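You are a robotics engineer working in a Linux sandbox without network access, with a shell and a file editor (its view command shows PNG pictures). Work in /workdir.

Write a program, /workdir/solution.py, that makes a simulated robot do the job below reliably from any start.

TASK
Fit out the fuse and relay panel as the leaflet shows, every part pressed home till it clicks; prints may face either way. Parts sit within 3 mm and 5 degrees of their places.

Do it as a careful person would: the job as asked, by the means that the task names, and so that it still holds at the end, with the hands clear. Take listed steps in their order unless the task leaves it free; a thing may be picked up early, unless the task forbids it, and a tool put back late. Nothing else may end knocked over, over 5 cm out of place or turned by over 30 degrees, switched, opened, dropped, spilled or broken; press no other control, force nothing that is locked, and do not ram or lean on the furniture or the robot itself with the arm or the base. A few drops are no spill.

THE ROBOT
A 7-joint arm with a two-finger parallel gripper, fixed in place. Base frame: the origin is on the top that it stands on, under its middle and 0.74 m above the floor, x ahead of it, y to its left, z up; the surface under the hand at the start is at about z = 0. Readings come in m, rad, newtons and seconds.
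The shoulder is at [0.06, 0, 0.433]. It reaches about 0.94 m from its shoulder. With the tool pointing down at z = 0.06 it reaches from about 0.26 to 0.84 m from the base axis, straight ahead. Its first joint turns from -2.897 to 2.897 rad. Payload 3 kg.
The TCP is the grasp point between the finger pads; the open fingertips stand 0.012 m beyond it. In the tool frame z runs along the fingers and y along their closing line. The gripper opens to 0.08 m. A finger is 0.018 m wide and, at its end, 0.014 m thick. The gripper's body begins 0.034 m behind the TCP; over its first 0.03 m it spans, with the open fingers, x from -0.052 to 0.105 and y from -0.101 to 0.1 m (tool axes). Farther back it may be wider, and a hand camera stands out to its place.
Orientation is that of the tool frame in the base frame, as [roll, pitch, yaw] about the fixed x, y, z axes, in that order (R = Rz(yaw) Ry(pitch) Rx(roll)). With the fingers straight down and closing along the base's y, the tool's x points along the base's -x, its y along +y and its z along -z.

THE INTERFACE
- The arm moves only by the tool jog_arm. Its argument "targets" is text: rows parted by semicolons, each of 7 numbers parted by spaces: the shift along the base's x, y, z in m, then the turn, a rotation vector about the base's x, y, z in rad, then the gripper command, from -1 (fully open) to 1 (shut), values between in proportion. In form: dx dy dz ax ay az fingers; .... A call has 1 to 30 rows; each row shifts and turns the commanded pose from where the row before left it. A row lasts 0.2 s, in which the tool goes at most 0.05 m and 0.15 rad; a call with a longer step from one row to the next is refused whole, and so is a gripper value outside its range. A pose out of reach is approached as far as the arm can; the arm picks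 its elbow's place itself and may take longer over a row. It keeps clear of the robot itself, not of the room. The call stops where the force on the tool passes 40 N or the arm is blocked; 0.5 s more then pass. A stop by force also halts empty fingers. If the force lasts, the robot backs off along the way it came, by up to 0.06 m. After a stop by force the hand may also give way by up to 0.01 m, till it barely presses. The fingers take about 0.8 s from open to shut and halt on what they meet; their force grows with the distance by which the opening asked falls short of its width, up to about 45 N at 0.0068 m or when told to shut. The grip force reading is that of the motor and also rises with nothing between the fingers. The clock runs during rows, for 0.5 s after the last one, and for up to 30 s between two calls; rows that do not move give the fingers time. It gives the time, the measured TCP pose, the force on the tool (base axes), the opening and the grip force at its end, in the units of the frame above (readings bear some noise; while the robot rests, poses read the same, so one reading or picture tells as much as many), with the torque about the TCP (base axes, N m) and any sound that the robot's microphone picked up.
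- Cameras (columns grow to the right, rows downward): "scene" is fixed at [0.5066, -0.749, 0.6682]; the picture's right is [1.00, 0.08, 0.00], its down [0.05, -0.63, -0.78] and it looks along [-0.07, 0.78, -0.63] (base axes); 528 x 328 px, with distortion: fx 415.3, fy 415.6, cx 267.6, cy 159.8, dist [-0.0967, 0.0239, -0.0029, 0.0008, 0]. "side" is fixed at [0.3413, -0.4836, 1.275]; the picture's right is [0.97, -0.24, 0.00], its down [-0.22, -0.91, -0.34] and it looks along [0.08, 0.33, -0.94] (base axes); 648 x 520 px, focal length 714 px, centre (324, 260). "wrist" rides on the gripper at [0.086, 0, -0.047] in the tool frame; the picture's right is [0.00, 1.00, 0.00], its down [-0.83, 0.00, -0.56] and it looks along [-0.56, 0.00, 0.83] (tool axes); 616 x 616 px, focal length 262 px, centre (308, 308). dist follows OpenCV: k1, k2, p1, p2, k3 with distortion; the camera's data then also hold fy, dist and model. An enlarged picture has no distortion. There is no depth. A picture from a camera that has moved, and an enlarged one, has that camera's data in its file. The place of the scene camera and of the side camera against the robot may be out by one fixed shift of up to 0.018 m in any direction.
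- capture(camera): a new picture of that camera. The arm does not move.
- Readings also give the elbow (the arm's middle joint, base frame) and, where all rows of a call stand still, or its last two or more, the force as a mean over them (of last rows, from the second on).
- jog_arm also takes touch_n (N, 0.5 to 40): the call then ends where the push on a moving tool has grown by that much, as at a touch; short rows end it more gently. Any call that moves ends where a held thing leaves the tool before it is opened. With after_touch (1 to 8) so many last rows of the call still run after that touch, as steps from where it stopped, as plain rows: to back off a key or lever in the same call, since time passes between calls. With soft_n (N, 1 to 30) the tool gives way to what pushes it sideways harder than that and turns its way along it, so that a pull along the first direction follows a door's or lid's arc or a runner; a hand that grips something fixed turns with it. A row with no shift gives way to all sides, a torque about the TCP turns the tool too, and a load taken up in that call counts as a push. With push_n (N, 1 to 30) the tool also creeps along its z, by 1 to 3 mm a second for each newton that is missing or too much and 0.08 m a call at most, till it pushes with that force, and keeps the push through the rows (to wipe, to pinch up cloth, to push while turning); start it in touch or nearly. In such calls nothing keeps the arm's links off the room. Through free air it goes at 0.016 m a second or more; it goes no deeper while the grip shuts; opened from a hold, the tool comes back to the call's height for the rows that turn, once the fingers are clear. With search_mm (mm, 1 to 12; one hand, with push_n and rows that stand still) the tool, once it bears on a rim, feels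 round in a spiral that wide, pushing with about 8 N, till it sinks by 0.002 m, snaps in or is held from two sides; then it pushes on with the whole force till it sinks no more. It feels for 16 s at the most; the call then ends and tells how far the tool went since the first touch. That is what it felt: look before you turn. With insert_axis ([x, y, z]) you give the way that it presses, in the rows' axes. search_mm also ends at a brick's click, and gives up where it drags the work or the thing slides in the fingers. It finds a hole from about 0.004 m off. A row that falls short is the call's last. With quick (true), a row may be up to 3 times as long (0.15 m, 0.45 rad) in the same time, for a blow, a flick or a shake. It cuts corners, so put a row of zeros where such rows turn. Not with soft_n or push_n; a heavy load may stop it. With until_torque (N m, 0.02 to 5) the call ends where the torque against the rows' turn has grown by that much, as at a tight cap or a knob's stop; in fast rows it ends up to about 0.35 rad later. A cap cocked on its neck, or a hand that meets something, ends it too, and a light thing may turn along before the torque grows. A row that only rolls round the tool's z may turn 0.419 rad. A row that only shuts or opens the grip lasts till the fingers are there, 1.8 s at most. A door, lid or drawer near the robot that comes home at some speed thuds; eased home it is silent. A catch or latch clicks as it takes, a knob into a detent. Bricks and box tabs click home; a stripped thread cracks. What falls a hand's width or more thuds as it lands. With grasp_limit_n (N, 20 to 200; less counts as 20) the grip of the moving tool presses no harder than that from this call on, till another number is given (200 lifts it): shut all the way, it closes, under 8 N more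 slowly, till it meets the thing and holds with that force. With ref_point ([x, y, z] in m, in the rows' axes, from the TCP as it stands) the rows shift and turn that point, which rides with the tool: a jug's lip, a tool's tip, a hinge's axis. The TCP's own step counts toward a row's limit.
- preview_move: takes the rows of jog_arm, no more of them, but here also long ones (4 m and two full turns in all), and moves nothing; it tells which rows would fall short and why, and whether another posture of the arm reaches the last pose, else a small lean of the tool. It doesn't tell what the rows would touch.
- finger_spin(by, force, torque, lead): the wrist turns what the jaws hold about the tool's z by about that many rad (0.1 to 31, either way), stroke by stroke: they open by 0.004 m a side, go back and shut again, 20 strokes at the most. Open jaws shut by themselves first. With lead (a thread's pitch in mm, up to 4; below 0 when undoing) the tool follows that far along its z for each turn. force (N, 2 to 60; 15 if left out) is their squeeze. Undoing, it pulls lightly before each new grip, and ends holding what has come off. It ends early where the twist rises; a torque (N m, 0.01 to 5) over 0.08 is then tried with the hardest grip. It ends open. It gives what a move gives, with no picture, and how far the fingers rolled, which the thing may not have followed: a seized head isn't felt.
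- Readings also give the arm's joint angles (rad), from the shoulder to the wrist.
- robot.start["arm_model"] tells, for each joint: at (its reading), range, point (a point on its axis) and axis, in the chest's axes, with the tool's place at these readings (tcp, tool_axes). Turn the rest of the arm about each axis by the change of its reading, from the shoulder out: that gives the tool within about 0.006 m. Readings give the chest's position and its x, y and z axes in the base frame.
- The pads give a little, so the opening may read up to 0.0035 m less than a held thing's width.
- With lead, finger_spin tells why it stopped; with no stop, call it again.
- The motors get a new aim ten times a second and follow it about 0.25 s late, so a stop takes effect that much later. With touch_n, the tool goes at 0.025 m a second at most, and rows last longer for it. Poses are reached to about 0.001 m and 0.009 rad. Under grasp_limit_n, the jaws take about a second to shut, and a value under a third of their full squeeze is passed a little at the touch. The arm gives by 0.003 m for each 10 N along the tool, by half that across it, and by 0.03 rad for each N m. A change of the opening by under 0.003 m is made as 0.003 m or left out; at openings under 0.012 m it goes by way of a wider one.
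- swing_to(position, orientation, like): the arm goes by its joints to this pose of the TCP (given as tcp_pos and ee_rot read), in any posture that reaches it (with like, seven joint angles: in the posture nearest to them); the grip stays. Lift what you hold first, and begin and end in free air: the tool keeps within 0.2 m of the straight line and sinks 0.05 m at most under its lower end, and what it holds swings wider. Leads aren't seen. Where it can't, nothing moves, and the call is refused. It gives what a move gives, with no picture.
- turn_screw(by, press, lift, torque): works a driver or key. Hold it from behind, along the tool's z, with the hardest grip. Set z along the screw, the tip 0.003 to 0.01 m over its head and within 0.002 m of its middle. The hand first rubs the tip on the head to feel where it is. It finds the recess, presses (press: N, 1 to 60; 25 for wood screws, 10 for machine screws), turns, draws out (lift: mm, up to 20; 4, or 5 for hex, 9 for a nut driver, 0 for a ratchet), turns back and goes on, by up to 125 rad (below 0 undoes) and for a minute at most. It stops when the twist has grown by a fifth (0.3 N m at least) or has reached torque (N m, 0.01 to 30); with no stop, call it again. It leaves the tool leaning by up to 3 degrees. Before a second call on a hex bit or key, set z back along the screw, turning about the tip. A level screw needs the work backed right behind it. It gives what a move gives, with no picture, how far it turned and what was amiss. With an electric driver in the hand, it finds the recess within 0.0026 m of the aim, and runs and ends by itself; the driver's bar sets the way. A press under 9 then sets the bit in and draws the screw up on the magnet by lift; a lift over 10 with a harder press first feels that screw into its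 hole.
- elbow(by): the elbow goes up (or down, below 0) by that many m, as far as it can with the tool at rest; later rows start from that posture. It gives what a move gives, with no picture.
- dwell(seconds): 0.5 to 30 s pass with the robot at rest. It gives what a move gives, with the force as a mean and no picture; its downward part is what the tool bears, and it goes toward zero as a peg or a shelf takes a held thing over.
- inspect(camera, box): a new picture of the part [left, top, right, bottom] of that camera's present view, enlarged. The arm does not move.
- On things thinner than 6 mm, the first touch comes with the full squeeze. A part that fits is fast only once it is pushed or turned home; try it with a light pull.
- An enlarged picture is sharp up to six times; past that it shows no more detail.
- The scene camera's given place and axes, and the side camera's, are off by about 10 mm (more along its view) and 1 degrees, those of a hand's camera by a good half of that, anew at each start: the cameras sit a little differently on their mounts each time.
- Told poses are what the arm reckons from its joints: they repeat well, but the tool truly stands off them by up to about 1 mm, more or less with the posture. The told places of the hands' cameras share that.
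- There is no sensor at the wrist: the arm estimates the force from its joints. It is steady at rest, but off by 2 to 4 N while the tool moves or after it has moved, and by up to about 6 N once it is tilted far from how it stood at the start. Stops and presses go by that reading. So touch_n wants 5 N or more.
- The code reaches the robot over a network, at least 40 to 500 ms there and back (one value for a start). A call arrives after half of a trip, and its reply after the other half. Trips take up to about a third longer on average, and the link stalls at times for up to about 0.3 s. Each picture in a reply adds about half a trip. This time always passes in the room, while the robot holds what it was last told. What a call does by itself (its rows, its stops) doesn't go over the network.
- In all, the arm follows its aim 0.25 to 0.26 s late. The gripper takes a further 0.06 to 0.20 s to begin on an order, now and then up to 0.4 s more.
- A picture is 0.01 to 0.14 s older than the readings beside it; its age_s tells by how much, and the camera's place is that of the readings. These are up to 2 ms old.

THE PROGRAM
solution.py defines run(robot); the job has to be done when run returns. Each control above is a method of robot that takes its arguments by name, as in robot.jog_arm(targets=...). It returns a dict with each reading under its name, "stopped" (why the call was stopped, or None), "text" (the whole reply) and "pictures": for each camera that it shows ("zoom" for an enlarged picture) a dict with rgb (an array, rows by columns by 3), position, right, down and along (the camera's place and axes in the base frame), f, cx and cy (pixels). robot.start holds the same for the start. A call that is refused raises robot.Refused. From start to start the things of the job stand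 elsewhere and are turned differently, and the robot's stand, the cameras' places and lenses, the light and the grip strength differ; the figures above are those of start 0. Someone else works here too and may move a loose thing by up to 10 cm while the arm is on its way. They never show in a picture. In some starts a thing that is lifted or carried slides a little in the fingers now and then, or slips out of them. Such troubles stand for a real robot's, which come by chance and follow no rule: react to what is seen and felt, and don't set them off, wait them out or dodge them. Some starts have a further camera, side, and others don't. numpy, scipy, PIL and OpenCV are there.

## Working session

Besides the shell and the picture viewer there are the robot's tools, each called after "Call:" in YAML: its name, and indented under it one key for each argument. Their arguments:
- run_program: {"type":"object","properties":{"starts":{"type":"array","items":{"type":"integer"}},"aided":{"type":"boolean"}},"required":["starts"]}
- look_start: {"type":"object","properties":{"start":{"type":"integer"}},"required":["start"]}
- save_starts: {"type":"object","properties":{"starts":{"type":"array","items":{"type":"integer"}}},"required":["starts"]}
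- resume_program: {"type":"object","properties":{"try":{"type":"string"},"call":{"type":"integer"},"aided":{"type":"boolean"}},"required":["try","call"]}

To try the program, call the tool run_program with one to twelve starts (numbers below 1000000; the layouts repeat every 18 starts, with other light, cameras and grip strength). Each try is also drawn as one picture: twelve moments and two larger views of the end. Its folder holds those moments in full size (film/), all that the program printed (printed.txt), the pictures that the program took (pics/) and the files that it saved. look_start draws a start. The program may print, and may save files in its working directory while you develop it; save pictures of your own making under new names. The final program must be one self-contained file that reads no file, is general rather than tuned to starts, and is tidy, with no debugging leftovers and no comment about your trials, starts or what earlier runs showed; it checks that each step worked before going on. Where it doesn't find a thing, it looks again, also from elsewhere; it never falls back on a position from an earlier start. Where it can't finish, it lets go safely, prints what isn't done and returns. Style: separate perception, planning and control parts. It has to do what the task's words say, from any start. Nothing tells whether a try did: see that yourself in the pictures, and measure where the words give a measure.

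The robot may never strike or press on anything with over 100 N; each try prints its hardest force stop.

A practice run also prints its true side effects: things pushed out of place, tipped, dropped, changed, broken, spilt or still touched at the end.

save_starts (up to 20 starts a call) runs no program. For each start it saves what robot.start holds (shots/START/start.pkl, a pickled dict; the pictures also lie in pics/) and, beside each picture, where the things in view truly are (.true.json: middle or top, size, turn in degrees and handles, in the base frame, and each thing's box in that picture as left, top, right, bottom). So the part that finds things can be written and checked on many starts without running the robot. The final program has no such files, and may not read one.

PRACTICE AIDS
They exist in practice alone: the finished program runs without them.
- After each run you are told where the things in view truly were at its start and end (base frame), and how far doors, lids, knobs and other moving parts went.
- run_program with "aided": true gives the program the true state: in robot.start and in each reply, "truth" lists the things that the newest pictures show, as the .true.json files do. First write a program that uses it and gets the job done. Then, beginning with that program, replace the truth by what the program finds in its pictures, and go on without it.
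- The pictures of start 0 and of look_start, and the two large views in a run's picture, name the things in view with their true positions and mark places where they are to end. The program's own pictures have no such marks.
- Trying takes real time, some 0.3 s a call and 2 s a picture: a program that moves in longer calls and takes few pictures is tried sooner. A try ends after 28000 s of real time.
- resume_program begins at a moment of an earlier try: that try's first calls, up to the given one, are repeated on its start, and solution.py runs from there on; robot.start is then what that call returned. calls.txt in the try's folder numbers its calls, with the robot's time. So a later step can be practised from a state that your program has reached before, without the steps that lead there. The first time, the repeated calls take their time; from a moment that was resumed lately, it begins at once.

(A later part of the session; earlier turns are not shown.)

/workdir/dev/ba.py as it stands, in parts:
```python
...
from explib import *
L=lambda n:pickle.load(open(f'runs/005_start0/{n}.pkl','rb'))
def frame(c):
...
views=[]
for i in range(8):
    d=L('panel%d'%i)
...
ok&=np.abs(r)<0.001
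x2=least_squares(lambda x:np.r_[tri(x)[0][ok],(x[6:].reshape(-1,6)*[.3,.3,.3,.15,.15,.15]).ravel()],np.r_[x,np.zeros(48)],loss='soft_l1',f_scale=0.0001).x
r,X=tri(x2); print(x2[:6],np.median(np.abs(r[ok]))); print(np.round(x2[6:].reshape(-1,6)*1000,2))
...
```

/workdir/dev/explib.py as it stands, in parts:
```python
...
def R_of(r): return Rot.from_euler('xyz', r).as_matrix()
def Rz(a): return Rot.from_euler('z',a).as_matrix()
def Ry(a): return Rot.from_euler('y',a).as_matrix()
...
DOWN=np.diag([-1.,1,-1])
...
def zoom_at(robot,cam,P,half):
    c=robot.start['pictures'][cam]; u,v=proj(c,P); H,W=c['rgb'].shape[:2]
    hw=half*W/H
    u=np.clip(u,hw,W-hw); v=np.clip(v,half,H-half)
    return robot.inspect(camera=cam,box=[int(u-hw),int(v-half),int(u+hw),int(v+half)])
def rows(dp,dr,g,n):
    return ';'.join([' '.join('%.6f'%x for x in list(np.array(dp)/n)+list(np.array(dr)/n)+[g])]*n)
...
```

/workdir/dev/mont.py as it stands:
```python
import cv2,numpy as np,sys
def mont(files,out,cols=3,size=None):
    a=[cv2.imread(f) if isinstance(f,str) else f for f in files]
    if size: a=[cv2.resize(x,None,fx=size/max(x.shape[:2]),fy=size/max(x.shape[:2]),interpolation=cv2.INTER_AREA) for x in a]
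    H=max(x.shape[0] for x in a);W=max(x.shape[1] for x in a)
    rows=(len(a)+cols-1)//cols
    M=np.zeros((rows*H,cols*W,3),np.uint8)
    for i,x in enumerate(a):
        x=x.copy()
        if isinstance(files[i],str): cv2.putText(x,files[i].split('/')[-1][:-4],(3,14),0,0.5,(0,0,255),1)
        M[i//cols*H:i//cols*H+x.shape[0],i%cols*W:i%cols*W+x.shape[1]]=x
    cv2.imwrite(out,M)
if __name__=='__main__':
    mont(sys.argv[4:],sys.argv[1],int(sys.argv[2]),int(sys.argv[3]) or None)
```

```bash
cd /workdir; for s in 0 18 36; do stat -c '%y %n' runs/006_start$s/{panel0.pkl,fingers.pkl,calls.txt}; done; sed -i 's|runs/005_start0/|runs/006_start{S}/|; s|^L=lambda|S=sys.argv[1]\nL=lambda|; s|range(8)|range(10)|; s|np.zeros(48)|np.zeros(60)|; s|d\[.zooms.\]\[1:\]+\[d\[.zooms.\]\[0\]\]|d["zooms"]|; s|dev/ba0.pkl.,|dev/ba%s.pkl'"'"'%S,|; /print(np.round(R.T/d' dev/ba.py; for s in 0 18 36; do python3 dev/ba.py $s; done
```

```text
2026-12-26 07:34:33.725158190 +0000 runs/006_start0/panel0.pkl
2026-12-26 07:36:11.341162308 +0000 runs/006_start0/fingers.pkl
1970-01-01 00:00:00.000000000 +0000 runs/006_start0/calls.txt
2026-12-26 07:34:32.749158149 +0000 runs/006_start18/panel0.pkl
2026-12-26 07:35:52.747266979 +0000 runs/006_start18/fingers.pkl
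1970-01-01 00:00:00.000000000 +0000 runs/006_start18/calls.txt
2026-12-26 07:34:32.645185935 +0000 runs/006_start36/panel0.pkl
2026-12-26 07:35:55.412292965 +0000 runs/006_start36/fingers.pkl
1970-01-01 00:00:00.000000000 +0000 runs/006_start36/calls.txt
24342 13866
[ 0.00110556  0.00766965  0.0013306   0.00141439 -0.00175048 -0.00136945] 9.949260956297273e-05
[ 0.00120036  0.00790786  0.00064779  0.00095399 -0.00196185 -0.00118879] 3.567666988102169e-05
[[ 0.16  0.09  0.03 -0.58  0.67 -0.38]
 [-0.03  0.16 -0.01 -0.37  0.67 -0.11]
 [ 0.08 -0.07 -0.07  0.04 -0.13  0.59]
 [-0.39 -0.18 -0.05  0.28 -0.45 -0.17]
 [-0.21  0.16 -0.07 -0.52 -0.45  0.  ]
 [-0.06  0.02  0.13  0.08 -0.32 -0.02]
 [ 0.06 -0.22  0.24  0.34 -0.14 -0.45]
 [ 0.07  0.05 -0.17 -0.33  1.13  0.04]
 [ 0.12  0.07  0.09  0.23 -0.05  0.42]
 [ 0.05 -0.1  -0.08  0.51 -0.09  0.16]]
[(0.0335, 63), (0.034, 113), (0.0345, 5607), (0.035, 6251), (0.0355, 57), (0.0365, 18), (0.037, 77), (0.0375, 48)]
[ 0.00069687 -0.00045362  0.035002  ]
22308 14335
[-0.00326416  0.00213569  0.00733324 -0.003975   -0.00499079  0.00216616] 7.787949294319384e-05
[-0.00338554  0.00246778  0.0066191  -0.00325219 -0.00429154  0.00220589] 3.924864123962066e-05
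[[-0.08  0.04  0.2   0.31 -0.62  0.5 ]
 [ 0.02  0.65 -0.07 -2.3   1.   -0.41]
 [ 0.02 -0.22 -0.21  0.94 -1.31  0.05]
 [ 0.24 -0.1   0.47 -0.26  0.84  0.12]
 [-0.03  0.06  0.09 -0.02 -0.26  0.7 ]
 [-0.28  0.31 -0.19 -0.13 -0.63  0.01]
 [ 0.03 -0.13  0.22  0.09 -0.16 -0.03]
 [ 0.04 -0.07 -0.42 -0.29  0.68 -0.28]
 [ 0.04 -0.06  0.05 -0.09 -0.69 -0.14]
 [-0.02 -0.09 -0.1   1.3   1.12 -0.2 ]]
[(0.033, 37), (0.0335, 93), (0.034, 1606), (0.0345, 10654), (0.035, 294), (0.0355, 27), (0.036, 21), (0.0365, 45), (0.037, 85)]
[ 0.00074184 -0.00015525  0.0346424 ]
21764 13969
[-0.00060535 -0.00380893 -0.00854734 -0.00875407  0.00185387  0.00037476] 0.00015826071662395003
[-0.00041956 -0.00317626 -0.0088741  -0.00590605  0.00147983 -0.00087795] 3.570924546232387e-05
[[-0.14  0.52  0.02 -0.3   0.02  0.22]
 [-0.25 -0.1  -0.24  0.91 -0.14  0.39]
 [ 0.02  0.03 -0.21 -0.2   0.23  0.04]
 [ 0.02  0.2   0.47  0.14  0.21  0.1 ]
 [ 0.02 -0.11 -0.32  1.17  0.09 -0.76]
 [-0.06 -0.13 -0.2  -1.23  0.11  0.47]
 [ 0.01 -0.19  0.13  0.17 -0.19 -0.16]
 [ 0.18  0.16  0.61 -0.29 -0.8  -0.24]
 [ 0.12  0.02 -0.04  0.15 -0.47  0.06]
 [ 0.06 -0.19  0.12 -0.19  1.39 -0.66]]
[(0.034, 27), (0.0345, 84), (0.035, 1763), (0.0355, 10094), (0.036, 278), (0.0365, 26), (0.0375, 35), (0.038, 81), (0.0385, 19)]
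[0.00082109 0.00063235 0.03562209]
```

```bash
cd /workdir; cat > dev/ortho.py <<'E'
import pickle,sys,cv2,numpy as np
sys.path.insert(0,'dev')
from explib import *
x2,V=pickle.load(open('dev/ba0.pkl','rb'))
def ortho(view,O,yaw,z,x0,x1,y0,y1,s):
    P,C,im=view
    X,Y=np.meshgrid(np.arange(x0,x1,1/s)+.5/s,np.arange(y1,y0,-1/s)-.5/s)
    W=np.stack([X,Y,0*X],-1)*1e-3@Rz(yaw).T+[O[0],O[1],z]
    d=(W-P)@C
    u=d[...,0]/d[...,2]*im['f']+im['cx']-.5;v=d[...,1]/d[...,2]*im['f']+im['cy']-.5
    return cv2.remap(im['rgb'][...,::-1].copy(),u.astype('f4'),v.astype('f4'),cv2.INTER_CUBIC)
def grid(im,x0,x1,y0,y1,s,step=10):
    im=im.copy()
    for x in range(int(np.ceil(x0/step))*step,int(x1),step):
        u=int((x-x0)*s); cv2.line(im,(u,0),(u,8),(0,0,255),1); cv2.putText(im,str(x),(u-8,20),0,0.4,(0,0,255),1)
        for y in range(int(np.ceil(y0/step))*step,int(y1),step): cv2.circle(im,(u,int((y1-y)*s)),1,(0,255,255),-1)
    for y in range(int(np.ceil(y0/step))*step,int(y1),step):
        v=int((y1-y)*s); cv2.putText(im,str(y),(0,v+4),0,0.4,(0,0,255),1)
    return im
if __name__=='__main__':
    O=(0.505,-0.058);yaw=np.radians(-44)
    B=(-115,115,-65,65,8)
    a=ortho(V[2],O,yaw,0.035,*B);b=ortho(V[5],O,yaw,0.035,*B);c=ortho(V[0],O,yaw,0.035,*B);d=ortho(V[1],O,yaw,0.035,*B)
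    h=a.shape[1]//2
    m=np.hstack([a[:,:h],b[:,h:]])
    m=(255*(m/255.)**0.6).astype('u1')
    cv2.imwrite('pics/a.png',grid(m,*B))
E
python3 dev/ortho.py
```

```text
(no output)
```

View /workdir/pics/a.png

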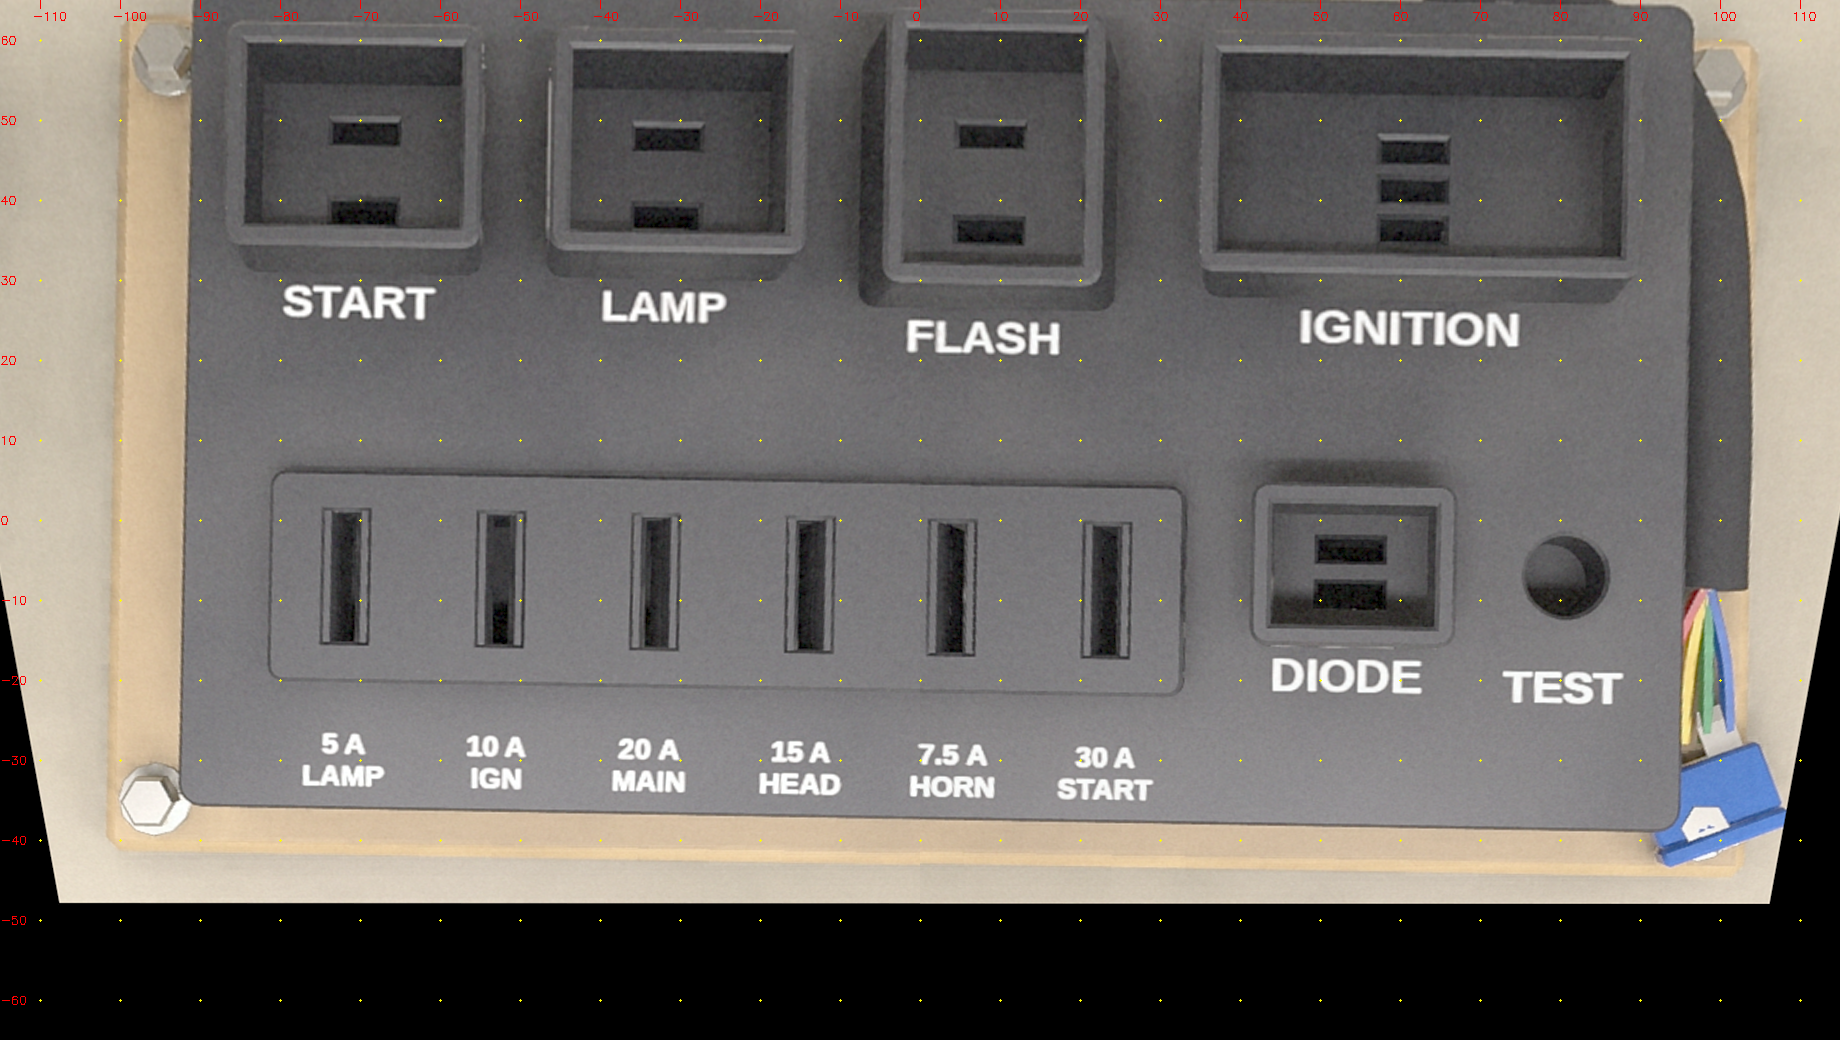

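```bash
cd /workdir; cat > /tmp/o.py <<'E'
import sys; sys.path.insert(0,'dev')
from ortho import *
yaw=np.radians(-45); O=np.array([0.505,-0.058])+(Rz(np.radians(-44))@[0.0023,0.0143,0])[:2]; print(O)
def stack(z,B,idx=range(20)):
    S=np.array([cv2.cvtColor(ortho(V[k],O,yaw,z,*B),cv2.COLOR_BGR2GRAY) for k in idx]).astype('f4')
    S[S==0]=np.nan
    return S
def sharp(z,B):
    S=stack(z,B); S=np.log(S); S-=np.nanmedian(S,axis=(1,2),keepdims=True)
    m=np.nanmean(S,0); m=cv2.GaussianBlur(np.nan_to_num(m),(0,0),1)
    return float((np.gradient(m)[0]**2+np.gradient(m)[1]**2).mean()*1e4)
import warnings; warnings.simplefilter('ignore')
for name,B in (('slot',(-60,-48,-34,-12,8)),('plinth',(-70,20,-14,-8,8)),('text',(-80,-60,8,16,8))):
    print(name,[(z,round(sharp(z/1000,B),1)) for z in np.arange(33,40,0.5).tolist()])
ims=[]
for z in (0.035,0.045):
    B=(-100,100,-54,54,9)
    S=stack(z,B); S/=np.nanmedian(S,axis=(1,2),keepdims=True)
    m=np.nan_to_num(np.nanmean(np.minimum(S,2),0)); m=np.clip((m-0.3)*200,0,255).astype('u1')
    ims.append(grid(cv2.cvtColor(m,cv2.COLOR_GRAY2BGR),*B))
cv2.imwrite('pics/a.png',np.vstack([ims[0],ims[1][:820]]))
E
python3 /tmp/o.py
```

```text
[ 0.5165881  -0.04931116]
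slot [(33.0, 28.9), (33.5, 30.1), (34.0, 36.3), (34.5, 40.3), (35.0, 38.9), (35.5, 46.9), (36.0, 51.9), (36.5, 64.2), (37.0, 90.4), (37.5, 108.8), (38.0, 60.4), (38.5, 38.4), (39.0, 33.5), (39.5, 29.8)]
plinth [(33.0, 8.1), (33.5, 8.2), (34.0, 8.1), (34.5, 8.2), (35.0, 10.9), (35.5, 15.9), (36.0, 19.5), (36.5, 18.6), (37.0, 21.0), (37.5, 22.0), (38.0, 16.2), (38.5, 12.0), (39.0, 10.4), (39.5, 9.3)]
text [(33.0, 52.4), (33.5, 60.4), (34.0, 108.7), (34.5, 221.0), (35.0, 280.1), (35.5, 171.6), (36.0, 79.6), (36.5, 54.2), (37.0, 54.2), (37.5, 53.9), (38.0, 46.7), (38.5, 39.2), (39.0, 34.1), (39.5, 29.2)]
```

View /workdir/pics/a.png

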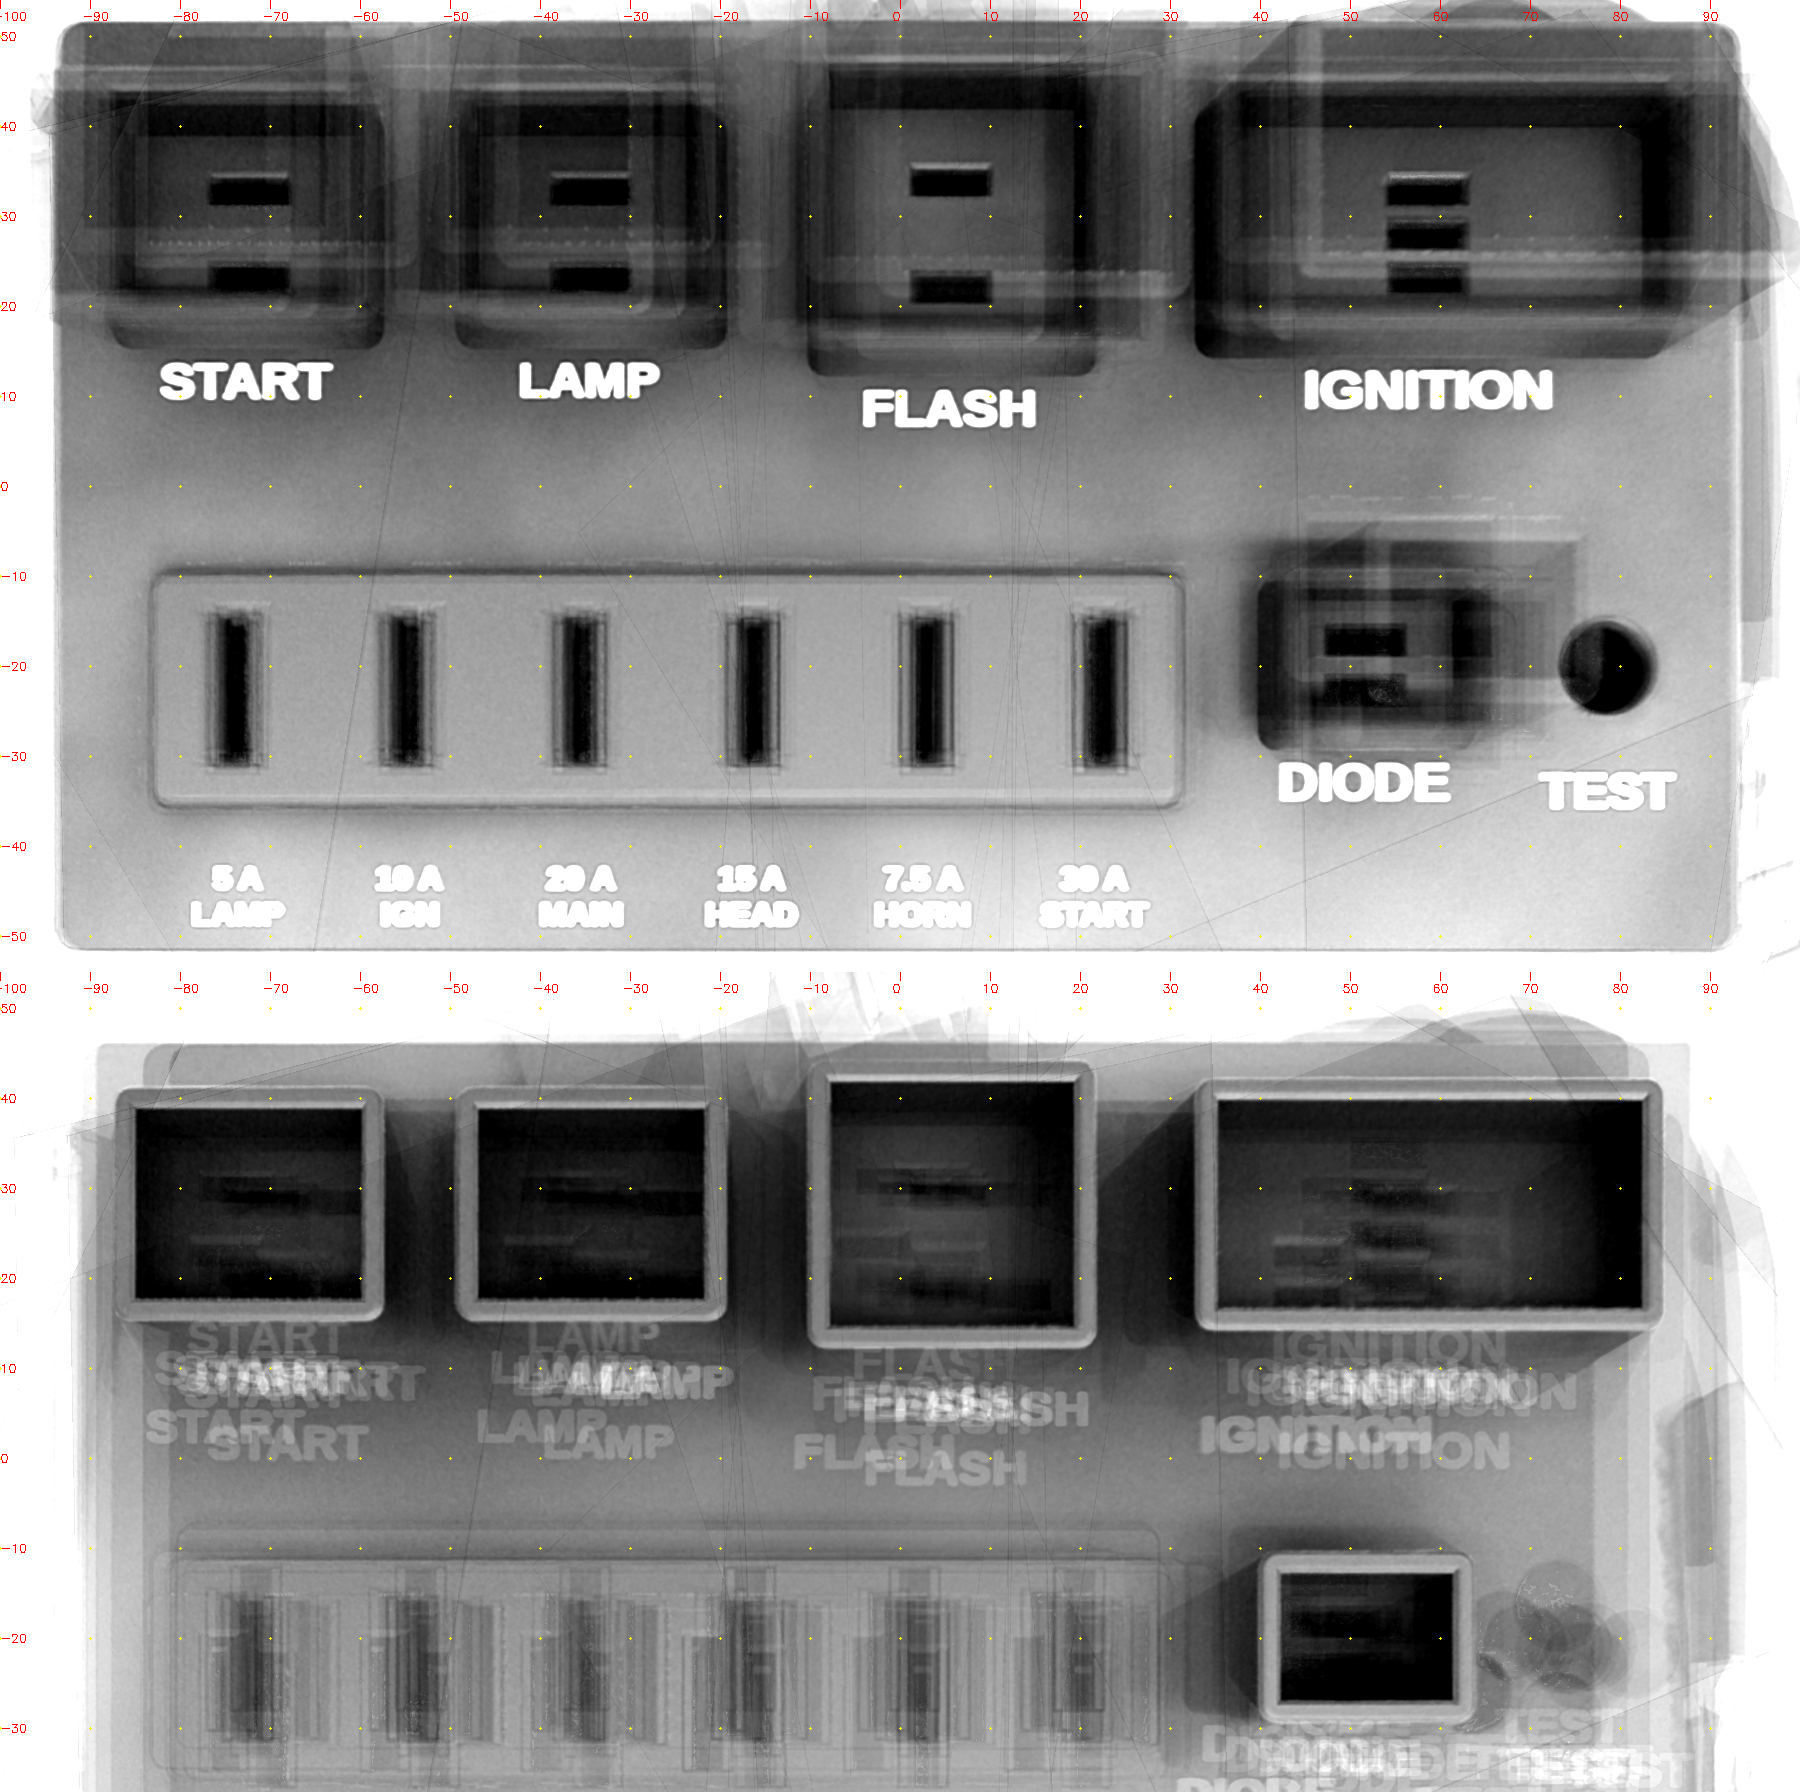

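```bash
cd /workdir; cat >> dev/explib.py <<'E'
LOG=open('log.txt','w')
def log(*a): print(*a,file=LOG,flush=True)
class A:
    def __init__(s,robot): s.robot=robot; s.r=robot.start; s.g=-1; s.cmd=None
    def pose(s): return np.array(s.r['tcp_pos']),R_of(s.r['ee_rot'])
    def note(s,tag):
        r=s.r; extra=[l for l in r['text'].split('\n') if not l.startswith(('t:','tcp_','ee_','ft_','grip_','finger_f','joint','elbow','chest'))]
        log(tag,r['t'],r['tcp_pos'],r['ee_rot'],'F',r['ft_force'],'T',r['ft_torque'],'w',r['grip_width'],r['finger_force'],extra)
    def swing(s,p,R,tag='swing',**k):
        s.r=s.robot.swing_to(position=[float(x) for x in p],orientation=[float(x) for x in Rot.from_matrix(R).as_euler('xyz')],**k); s.note(tag); log('   q',s.r['joint angles'])
    def rel(s,dp,dr=(0,0,0),step=0.02,tag='rel',still=0,**k):
        n=int(max(1,np.ceil(np.linalg.norm(dp)/step),np.ceil(np.linalg.norm(dr)/0.12)))
        t=rows(dp,dr,s.g,n)+(';'+rows([0]*3,[0]*3,s.g,still) if still else '')
        s.r=s.robot.jog_arm(targets=t,**k); s.note(tag)
    def to(s,p,R,step=0.02,tag='to',**k):
        p0,R0=s.pose(); s.rel(np.array(p)-p0,Rot.from_matrix(R@R0.T).as_rotvec(),step,tag,**k)
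        p0,R0=s.pose(); log('   err',np.round((p0-p)*1000,2),np.round(Rot.from_matrix(R0@R.T).as_rotvec()*1000,1))
    def grip(s,w,**k):
        s.g=float(np.clip(1-w/0.04,-1,1)); s.rel([0,0,0],tag='grip %.4f'%w,**k)
    def hand(s,half=60,v=425): return s.robot.inspect(camera='wrist',box=[308-half,v-half,308+half,v+half])
def tool(point_az,tilt):
    """fingers point toward azimuth point_az, tilt>0: camera up"""
    return Rz(point_az+np.pi)@Ry(tilt)@DOWN
E
cat dev/explib.py > solution.py; cat >> solution.py <<'E'
def run(robot):
    a=A(robot); rad=np.radians
    a.rel([0,0,0.08])
    a.swing([0.42,-0.34,0.10],tool(rad(-30),rad(-30))@Rz(0))
    a.rel([0,0,-0.095],step=0.005,touch_n=6,tag='camera touch')
    a.rel([0,0,0.1])
    F=np.array([0.342,-0.192,0]); az=rad(-68); ax=Rz(az)[:,0]
    R=tool(az+np.pi,0)
    a.grip(0.035)
    a.swing(F-0.003*ax+[0,0,0.06],R)
    for i in range(3):
        a.r=robot.dwell(seconds=0.5); a.note('dwell')
    for i in range(3): a.to(F-0.003*ax+[0,0,0.013],R)
    a.hand(80)
    a.grip(0,grasp_limit_n=20)
    a.hand()
    a.rel([0,0,0.06])
    az=rad(135); ax=Rz(az)[:,0]; G=np.array([0.45,-0.33,0])
    R=tool(az+np.pi,0)
    a.swing(G+[0,0,0.06],R)
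    for i in range(2): a.to(G+[0,0,0.0135],R)
    a.grip(0.032)
    a.rel([0,0,0.06])
    # head end is 6.4 mm behind the grasp
    H=G-0.0064*ax
    th=rad(52); R=tool(az,th)
    p=H+ax*(0.004-0.0039)+[0,0,0.0155]
    a.swing(p+[0,0,0.05],R)
    for i in range(2): a.to(p,R)
    a.hand(80); zoom_at(robot,'side',p,44)
    a.grip(0,grasp_limit_n=200)
    a.hand()
    a.rel([0,0,0.1])
    a.hand()
    a.swing([0.42,-0.2,0.2],tool(rad(175),0)@Rz(np.pi))
    zoom_at(robot,'scene',[0.42,-0.2,0.2],28)
    log(robot.capture(camera='scene').get('truth'))
E
```

```text
(no output)
```

Call:
run_program:
  starts: [0]

```text
start 0: the program ran to its end; ended at 64 s after 33 calls; force stops 1, the hardest at 40 N; side effects: fp fuse1 is still touched; picture: runs/007_start0/film.png
truly, at the start (base frame, m): five amp fuse middle [0.329, 0.08, 0.01], turned -148.0 degrees; ten amp fuse middle [0.342, -0.192, 0.002], turned -68.0 degrees; twenty amp fuse middle [0.421, -0.141, 0.002], turned -166.0 degrees; fifteen amp fuse middle [0.556, -0.157, 0.01], turned 66.0 degrees; seven and a half amp fuse middle [0.325, -0.041, 0.002], turned 162.0 degrees; thirty amp fuse middle [0.346, 0.025, 0.01], turned 56.0 degrees; starter relay middle [0.469, -0.155, 0.01], turned 57.0 degrees; lamp relay middle [0.694, -0.126, 0.01], turned -146.0 degrees; flasher unit middle [0.574, 0.013, 0.013], turned 63.0 degrees; ignition unit middle [0.719, -0.157, 0.015], turned 36.0 degrees; diode block middle [0.779, -0.089, 0.007], turned -49.0 degrees; test port bung middle [0.554, -0.268, 0.009], turned 1.0 degrees; fuse cover middle [0.406, 0.129, 0.018], turned 121.0 degrees; leaflet middle [0.654, 0.191, 0.133], turned -52.0 degrees; fuse parts board middle [0.354, 0.116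, 0.009], turned -56.0 degrees; freeze spray can middle [0.396, 0.537, 0.103], turned -37.0 degrees
truly, at the end (base frame, m): five amp fuse middle [0.329, 0.08, 0.01], turned -148.0 degrees; ten amp fuse middle [0.415, -0.2, 0.185], turned -4.0 degrees; twenty amp fuse middle [0.388, -0.141, 0.002], turned 158.0 degrees; fifteen amp fuse middle [0.556, -0.157, 0.01], turned 66.0 degrees; seven and a half amp fuse middle [0.325, -0.041, 0.002], turned 162.0 degrees; thirty amp fuse middle [0.346, 0.025, 0.01], turned 56.0 degrees; starter relay middle [0.423, -0.186, 0.01], turned -1.0 degrees; lamp relay middle [0.694, -0.126, 0.01], turned -146.0 degrees; flasher unit middle [0.574, 0.013, 0.013], turned 63.0 degrees; ignition unit middle [0.719, -0.157, 0.015], turned 36.0 degrees; diode block middle [0.779, -0.089, 0.007], turned -49.0 degrees; test port bung middle [0.554, -0.268, 0.009], turned 1.0 degrees; fuse cover middle [0.406, 0.129, 0.018], turned 121.0 degrees; relay parts board middle [0.671, -0.238, 0.01], turned -42.0 degrees; fuse parts board middle [0.354, 0.116, 0.009], turned -56.0 degrees
```

```bash
cd /workdir; d=$(ls -d runs/*start0 | tail -1); cut -c1-260 $d/log.txt; python3 dev/mont.py pics/a.png 4 480 $d/pics/*zoom.png
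```

```text
rel 1.5 [0.5097, 0.139, 0.343] [3.141, 0.0, -3.142] F [0.4, -2.5, -1.8] T [0.35, 0.11, 0.01] w 0.08 0.1 []
swing 6.9 [0.4197, -0.3396, 0.0994] [-3.138, 0.522, -0.52] F [0.4, 0.6, -1.2] T [0.04, -0.1, 0.1] w 0.08 0.0 []
   q [-1.464, 0.934, 0.777, 1.908, -0.764, 1.23, -2.843]
camera touch 11.5 [0.4198, -0.3405, 0.0154] [-3.141, 0.522, -0.522] F [1.9, -2.0, 1.3] T [0.27, 0.1, 0.13] w 0.08 0.0 ['stops so far: 1, the hardest at 40 N', 'stopped in row 19: the force on the tool passed its limit at 40 N (the readings are from after the s
rel 13.4 [0.4196, -0.3412, 0.1154] [-3.141, 0.52, -0.522] F [0.2, -1.0, -1.6] T [0.17, 0.03, 0.1] w 0.08 0.1 ['stops so far: 1, the hardest at 40 N']
grip 0.0350 15.2 [0.4198, -0.341, 0.1149] [-3.14, 0.522, -0.522] F [0.2, -0.9, -1.6] T [0.14, 0.01, 0.09] w 0.0355 0.1 ['mean force: [0.14, -0.83, -1.55]', 'stops so far: 1, the hardest at 40 N']
swing 19.5 [0.3402, -0.1891, 0.0597] [3.136, 0.0, 1.955] F [1.0, -2.9, -0.7] T [0.35, 0.15, -0.02] w 0.0355 0.1 ['stops so far: 1, the hardest at 40 N']
   q [0.045, 0.62, -0.339, 2.56, 1.655, 0.197, -0.7]
dwell 21.0 [0.3403, -0.189, 0.0596] [3.136, 0.0, 1.957] F [1.0, -2.8, -0.6] T [0.36, 0.14, -0.01] w 0.0355 0.0 ['mean force: [0.97, -2.84, -0.65]', 'stops so far: 1, the hardest at 40 N']
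dwell 22.4 [0.3403, -0.189, 0.0596] [3.136, 0.0, 1.957] F [0.9, -2.9, -0.6] T [0.37, 0.16, -0.02] w 0.0355 0.1 ['mean force: [0.94, -2.86, -0.61]', 'stops so far: 1, the hardest at 40 N']
dwell 23.7 [0.3403, -0.189, 0.0596] [3.136, 0.0, 1.957] F [0.9, -3.0, -0.6] T [0.35, 0.14, -0.02] w 0.0355 0.1 ['mean force: [0.94, -2.91, -0.61]', 'stops so far: 1, the hardest at 40 N']
to 25.2 [0.3412, -0.1893, 0.0131] [-3.138, -0.004, 1.956] F [0.2, -3.4, -0.7] T [0.45, 0.01, 0.1] w 0.0355 0.0 ['stops so far: 1, the hardest at 40 N']
   err [ 0.32 -0.08  0.1 ] [2.4 4.8 1.2]
to 26.4 [0.3412, -0.1893, 0.0134] [-3.137, 0.005, 1.948] F [0.7, -3.6, -0.9] T [0.46, 0.1, 0.08] w 0.0355 0.0 ['stops so far: 1, the hardest at 40 N']
   err [ 0.32 -0.08  0.4 ] [-6.3  2.4 -6.8]
to 27.5 [0.341, -0.1893, 0.0132] [3.136, 0.0, 1.958] F [0.7, -3.2, -0.5] T [0.48, 0.14, -0.04] w 0.0355 0.0 ['stops so far: 1, the hardest at 40 N']
   err [ 0.12 -0.08  0.2 ] [ 2.1 -5.2  3.2]
grip 0.0000 30.2 [0.3411, -0.1893, 0.0131] [3.136, 0.0, 1.958] F [0.8, -3.2, -0.4] T [0.46, 0.15, -0.01] w 0.0182 16.6 ['mean force: [0.68, -3.18, -0.41]', 'stops so far: 1, the hardest at 40 N']
rel 32.3 [0.3404, -0.1894, 0.0724] [3.136, 0.0, 1.958] F [1.1, -1.9, 0.6] T [0.14, 0.17, -0.07] w 0.0182 16.8 ['stops so far: 1, the hardest at 40 N']
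swing 36.5 [0.4497, -0.3304, 0.0602] [3.141, -0.004, -0.787] F [-0.2, -1.1, 0.7] T [0.14, -0.05, 0.0] w 0.0182 17.6 ['stops so far: 1, the hardest at 40 N']
   q [-0.855, 0.689, 0.103, 2.244, -0.311, 0.215, -2.827]
to 38.0 [0.4505, -0.3303, 0.0139] [3.142, 0.0, -0.789] F [1.2, -2.5, 1.0] T [0.37, 0.18, 0.17] w 0.0182 17.1 ['stops so far: 1, the hardest at 40 N']
   err [ 0.5 -0.3  0.4] [ 0.3 -0.3 -3.6]
to 39.2 [0.4504, -0.3299, 0.0131] [-3.141, 0.0, -0.779] F [0.9, -3.4, 1.0] T [0.47, 0.12, 0.18] w 0.0182 17.2 ['stops so far: 1, the hardest at 40 N']
   err [ 0.4  0.1 -0.4] [ 0.4 -0.4  6.4]
grip 0.0320 40.5 [0.4503, -0.3299, 0.013] [-3.141, 0.0, -0.78] F [0.8, -3.4, 0.7] T [0.47, 0.12, 0.16] w 0.0323 0.1 ['mean force: [0.86, -3.37, 0.8]', 'stops so far: 1, the hardest at 40 N']
rel 42.0 [0.4496, -0.329, 0.0725] [-3.141, 0.0, -0.78] F [1.1, -2.2, -0.2] T [0.21, 0.07, -0.01] w 0.0323 0.1 ['stops so far: 1, the hardest at 40 N']
swing 46.7 [0.4546, -0.3342, 0.0654] [-3.138, -0.906, 2.356] F [0.5, -1.1, -1.0] T [0.14, 0.07, 0.19] w 0.0323 0.1 ['stops so far: 1, the hardest at 40 N']
   q [-0.374, 1.164, -0.461, 1.354, 0.417, 1.656, -0.182]
to 48.2 [0.4548, -0.3345, 0.0151] [-3.14, -0.91, 2.351] F [-0.2, -1.0, -0.7] T [0.05, 0.01, 0.19] w 0.0323 0.1 ['stops so far: 1, the hardest at 40 N']
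   err [ 0.35 -0.05 -0.4 ] [ 1.   2.4 -3.9]
to 49.3 [0.4539, -0.3346, 0.0165] [-3.14, -0.907, 2.36] F [-0.2, -1.5, 0.1] T [0.05, -0.09, 0.14] w 0.0323 0.2 ['stops so far: 1, the hardest at 40 N']
   err [-0.55 -0.15  1.  ] [-1.1  0.3  5.1]
grip 0.0000 52.4 [0.4538, -0.3345, 0.0164] [-3.14, -0.907, 2.36] F [-0.1, -1.5, -0.1] T [0.04, -0.07, 0.14] w 0.0182 45.4 ['mean force: [-0.11, -1.54, -0.05]', 'stops so far: 1, the hardest at 40 N']
rel 55.0 [0.4545, -0.3345, 0.1158] [-3.14, -0.907, 2.36] F [2.3, -2.7, -1.3] T [0.29, 0.14, 0.14] w 0.0182 45.2 ['stops so far: 1, the hardest at 40 N']
swing 62.4 [0.42, -0.2002, 0.1993] [3.14, 0.002, -0.094] F [2.1, -3.5, -0.9] T [0.4, 0.22, -0.06] w 0.0182 45.5 ['stops so far: 1, the hardest at 40 N']
   q [-1.874, 0.408, 1.222, 2.627, -0.846, 0.525, -2.957]
None
```

View /workdir/pics/a.png

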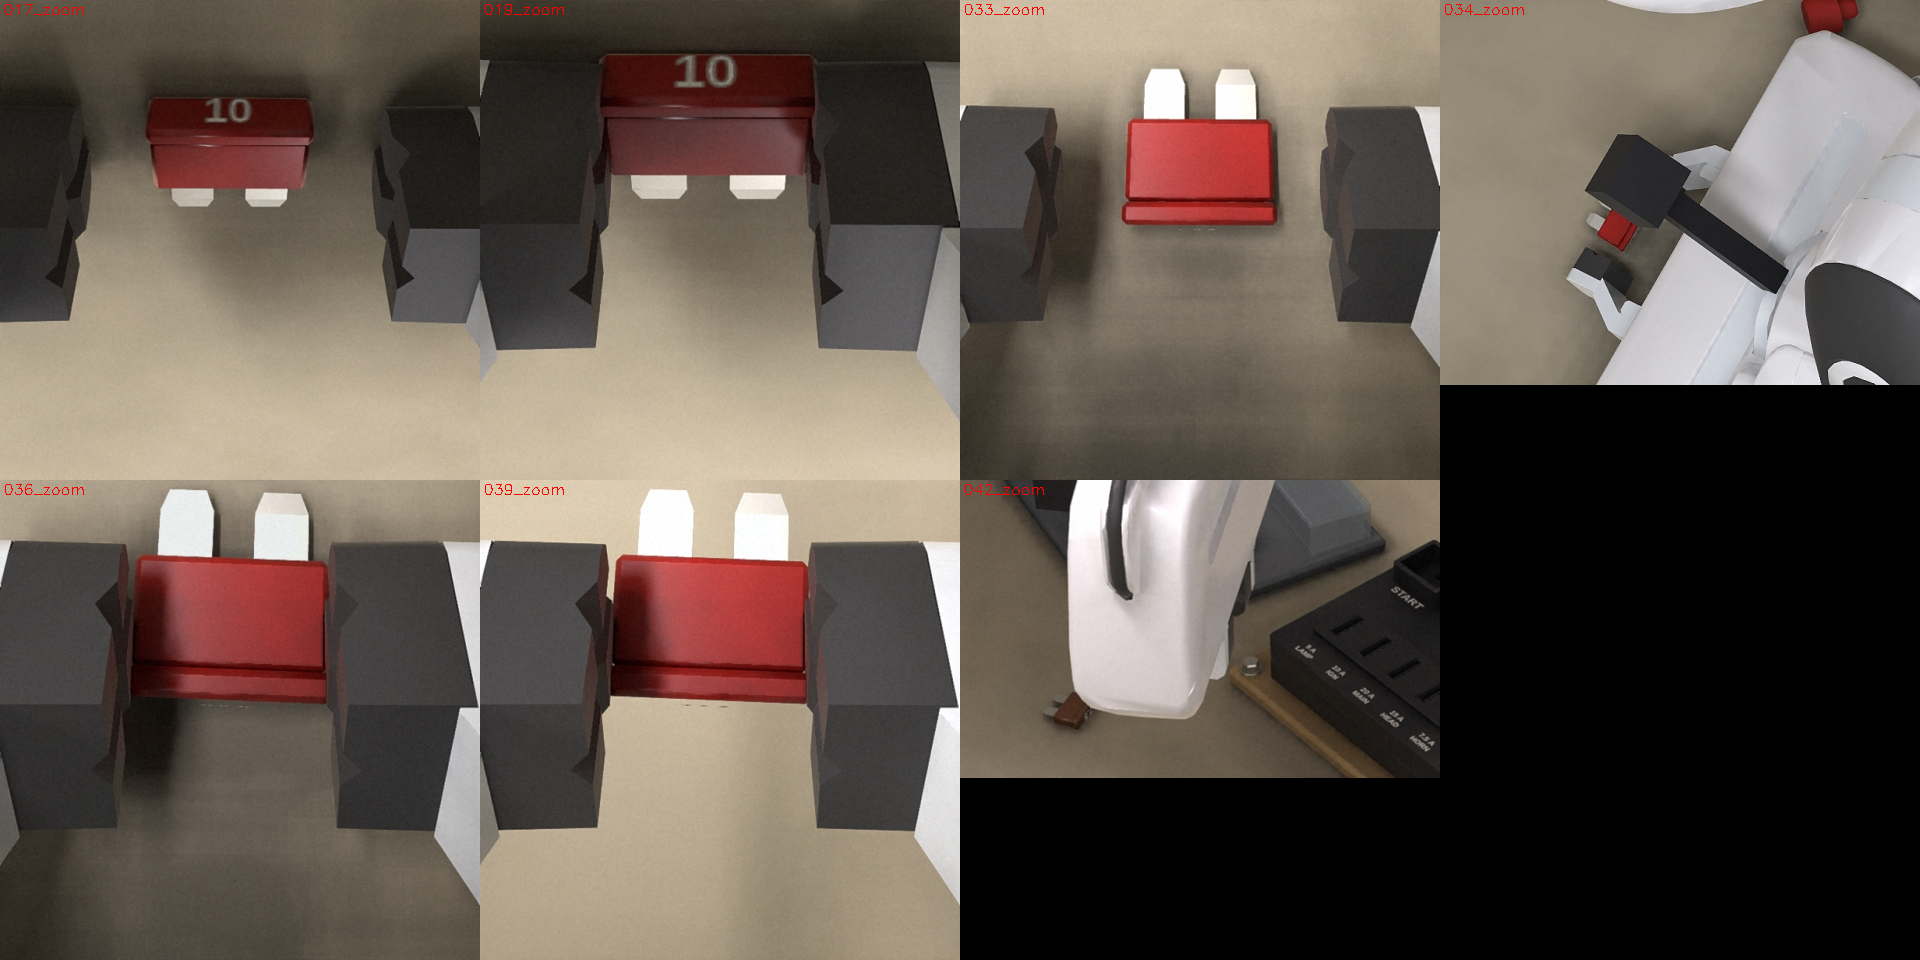

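```bash
cd /workdir; sed -i "s/'joint','elbow','chest'))/'joint','elbow','chest','stops so','mean force'))/" dev/explib.py; cat dev/explib.py > solution.py; cat >> solution.py <<'E'
def run(robot):
    a=A(robot); rad=np.radians
    a.rel([0,0,0.08]); a.g=0.5
    a.swing([0.42,-0.34,0.2],tool(rad(-30),rad(-42)))
    a.rel([0,0,-0.13])
    a.rel([0,0,-0.055],step=0.002,touch_n=6,tag='camera touch')
    a.rel([0,0,0.05])
    P,R=a.pose(); cmd=P.copy()
    def step(d,tag,**k):
        nonlocal cmd
        a.r=robot.jog_arm(targets=rows(d,[0,0,0],a.g,k.pop('n',1))+k.pop('more',''),**k); cmd=cmd+d
        p,R1=a.pose(); log(tag,a.r['t'],np.round((p-cmd)*1000,1),np.round(Rot.from_matrix(R1@R.T).as_rotvec()*1000,0),a.r['ft_force'])
    for i in range(3): step(np.zeros(3),'zero')
    for i in range(8): step(np.array([0,0,-0.001]),'down1')
    for i in range(8): step(np.array([0.0002,0,0]),'x0.2')
    for i in range(8): step(np.array([-0.0002,0,0]),'-x0.2')
    for i in range(4): step(np.array([0,0,0.01]),'up10',n=5); step(np.array([0,0,-0.01]),'dn10',n=5)
    for i in range(3): step(np.array([0,0,0.01]),'up10t',n=5,touch_n=8); step(np.array([0,0,-0.01]),'dn10t',n=5,touch_n=8)
    for i in range(3): step(np.array([0,0.01,0]),'y10',n=2,more=';0 0 0 0 0 0 0.5'*4); step(np.array([0,-0.01,0]),'-y10',n=2,more=';0 0 0 0 0 0 0.5'*4)
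E
```

```text
(no output)
```

Call:
run_program:
  starts: [0]

```text
start 0: the program ran to its end; ended at 87 s after 52 calls; force stops 0; side effects: none; picture: runs/008_start0/film.png
truly, at the start (base frame, m): five amp fuse middle [0.329, 0.08, 0.01], turned -148.0 degrees; ten amp fuse middle [0.342, -0.192, 0.002], turned -68.0 degrees; twenty amp fuse middle [0.421, -0.141, 0.002], turned -166.0 degrees; fifteen amp fuse middle [0.556, -0.157, 0.01], turned 66.0 degrees; seven and a half amp fuse middle [0.325, -0.041, 0.002], turned 162.0 degrees; thirty amp fuse middle [0.346, 0.025, 0.01], turned 56.0 degrees; starter relay middle [0.469, -0.155, 0.01], turned 57.0 degrees; lamp relay middle [0.694, -0.126, 0.01], turned -146.0 degrees; flasher unit middle [0.574, 0.013, 0.013], turned 63.0 degrees; ignition unit middle [0.719, -0.157, 0.015], turned 36.0 degrees; diode block middle [0.779, -0.089, 0.007], turned -49.0 degrees; test port bung middle [0.554, -0.268, 0.009], turned 1.0 degrees; fuse cover middle [0.406, 0.129, 0.018], turned 121.0 degrees; leaflet middle [0.654, 0.191, 0.133], turned -52.0 degrees; fuse parts board middle [0.354, 0.116, 0.009], turned -56.0 degrees; freeze spray can middle [0.396, 0.537, 0.103], turned -37.0 degrees
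truly, at the end (base frame, m): five amp fuse middle [0.329, 0.08, 0.01], turned -148.0 degrees; ten amp fuse middle [0.342, -0.192, 0.002], turned -68.0 degrees; twenty amp fuse middle [0.421, -0.141, 0.002], turned -166.0 degrees; fifteen amp fuse middle [0.556, -0.157, 0.01], turned 66.0 degrees; seven and a half amp fuse middle [0.325, -0.041, 0.002], turned 162.0 degrees; thirty amp fuse middle [0.346, 0.025, 0.01], turned 56.0 degrees; starter relay middle [0.469, -0.155, 0.01], turned 57.0 degrees; lamp relay middle [0.694, -0.126, 0.01], turned -146.0 degrees; flasher unit middle [0.574, 0.013, 0.013], turned 63.0 degrees; ignition unit middle [0.719, -0.157, 0.015], turned 36.0 degrees; diode block middle [0.779, -0.089, 0.007], turned -49.0 degrees; test port bung middle [0.554, -0.268, 0.009], turned 1.0 degrees; fuse cover middle [0.406, 0.129, 0.018], turned 121.0 degrees; relay parts board middle [0.671, -0.238, 0.01], turned -42.0 degrees
```

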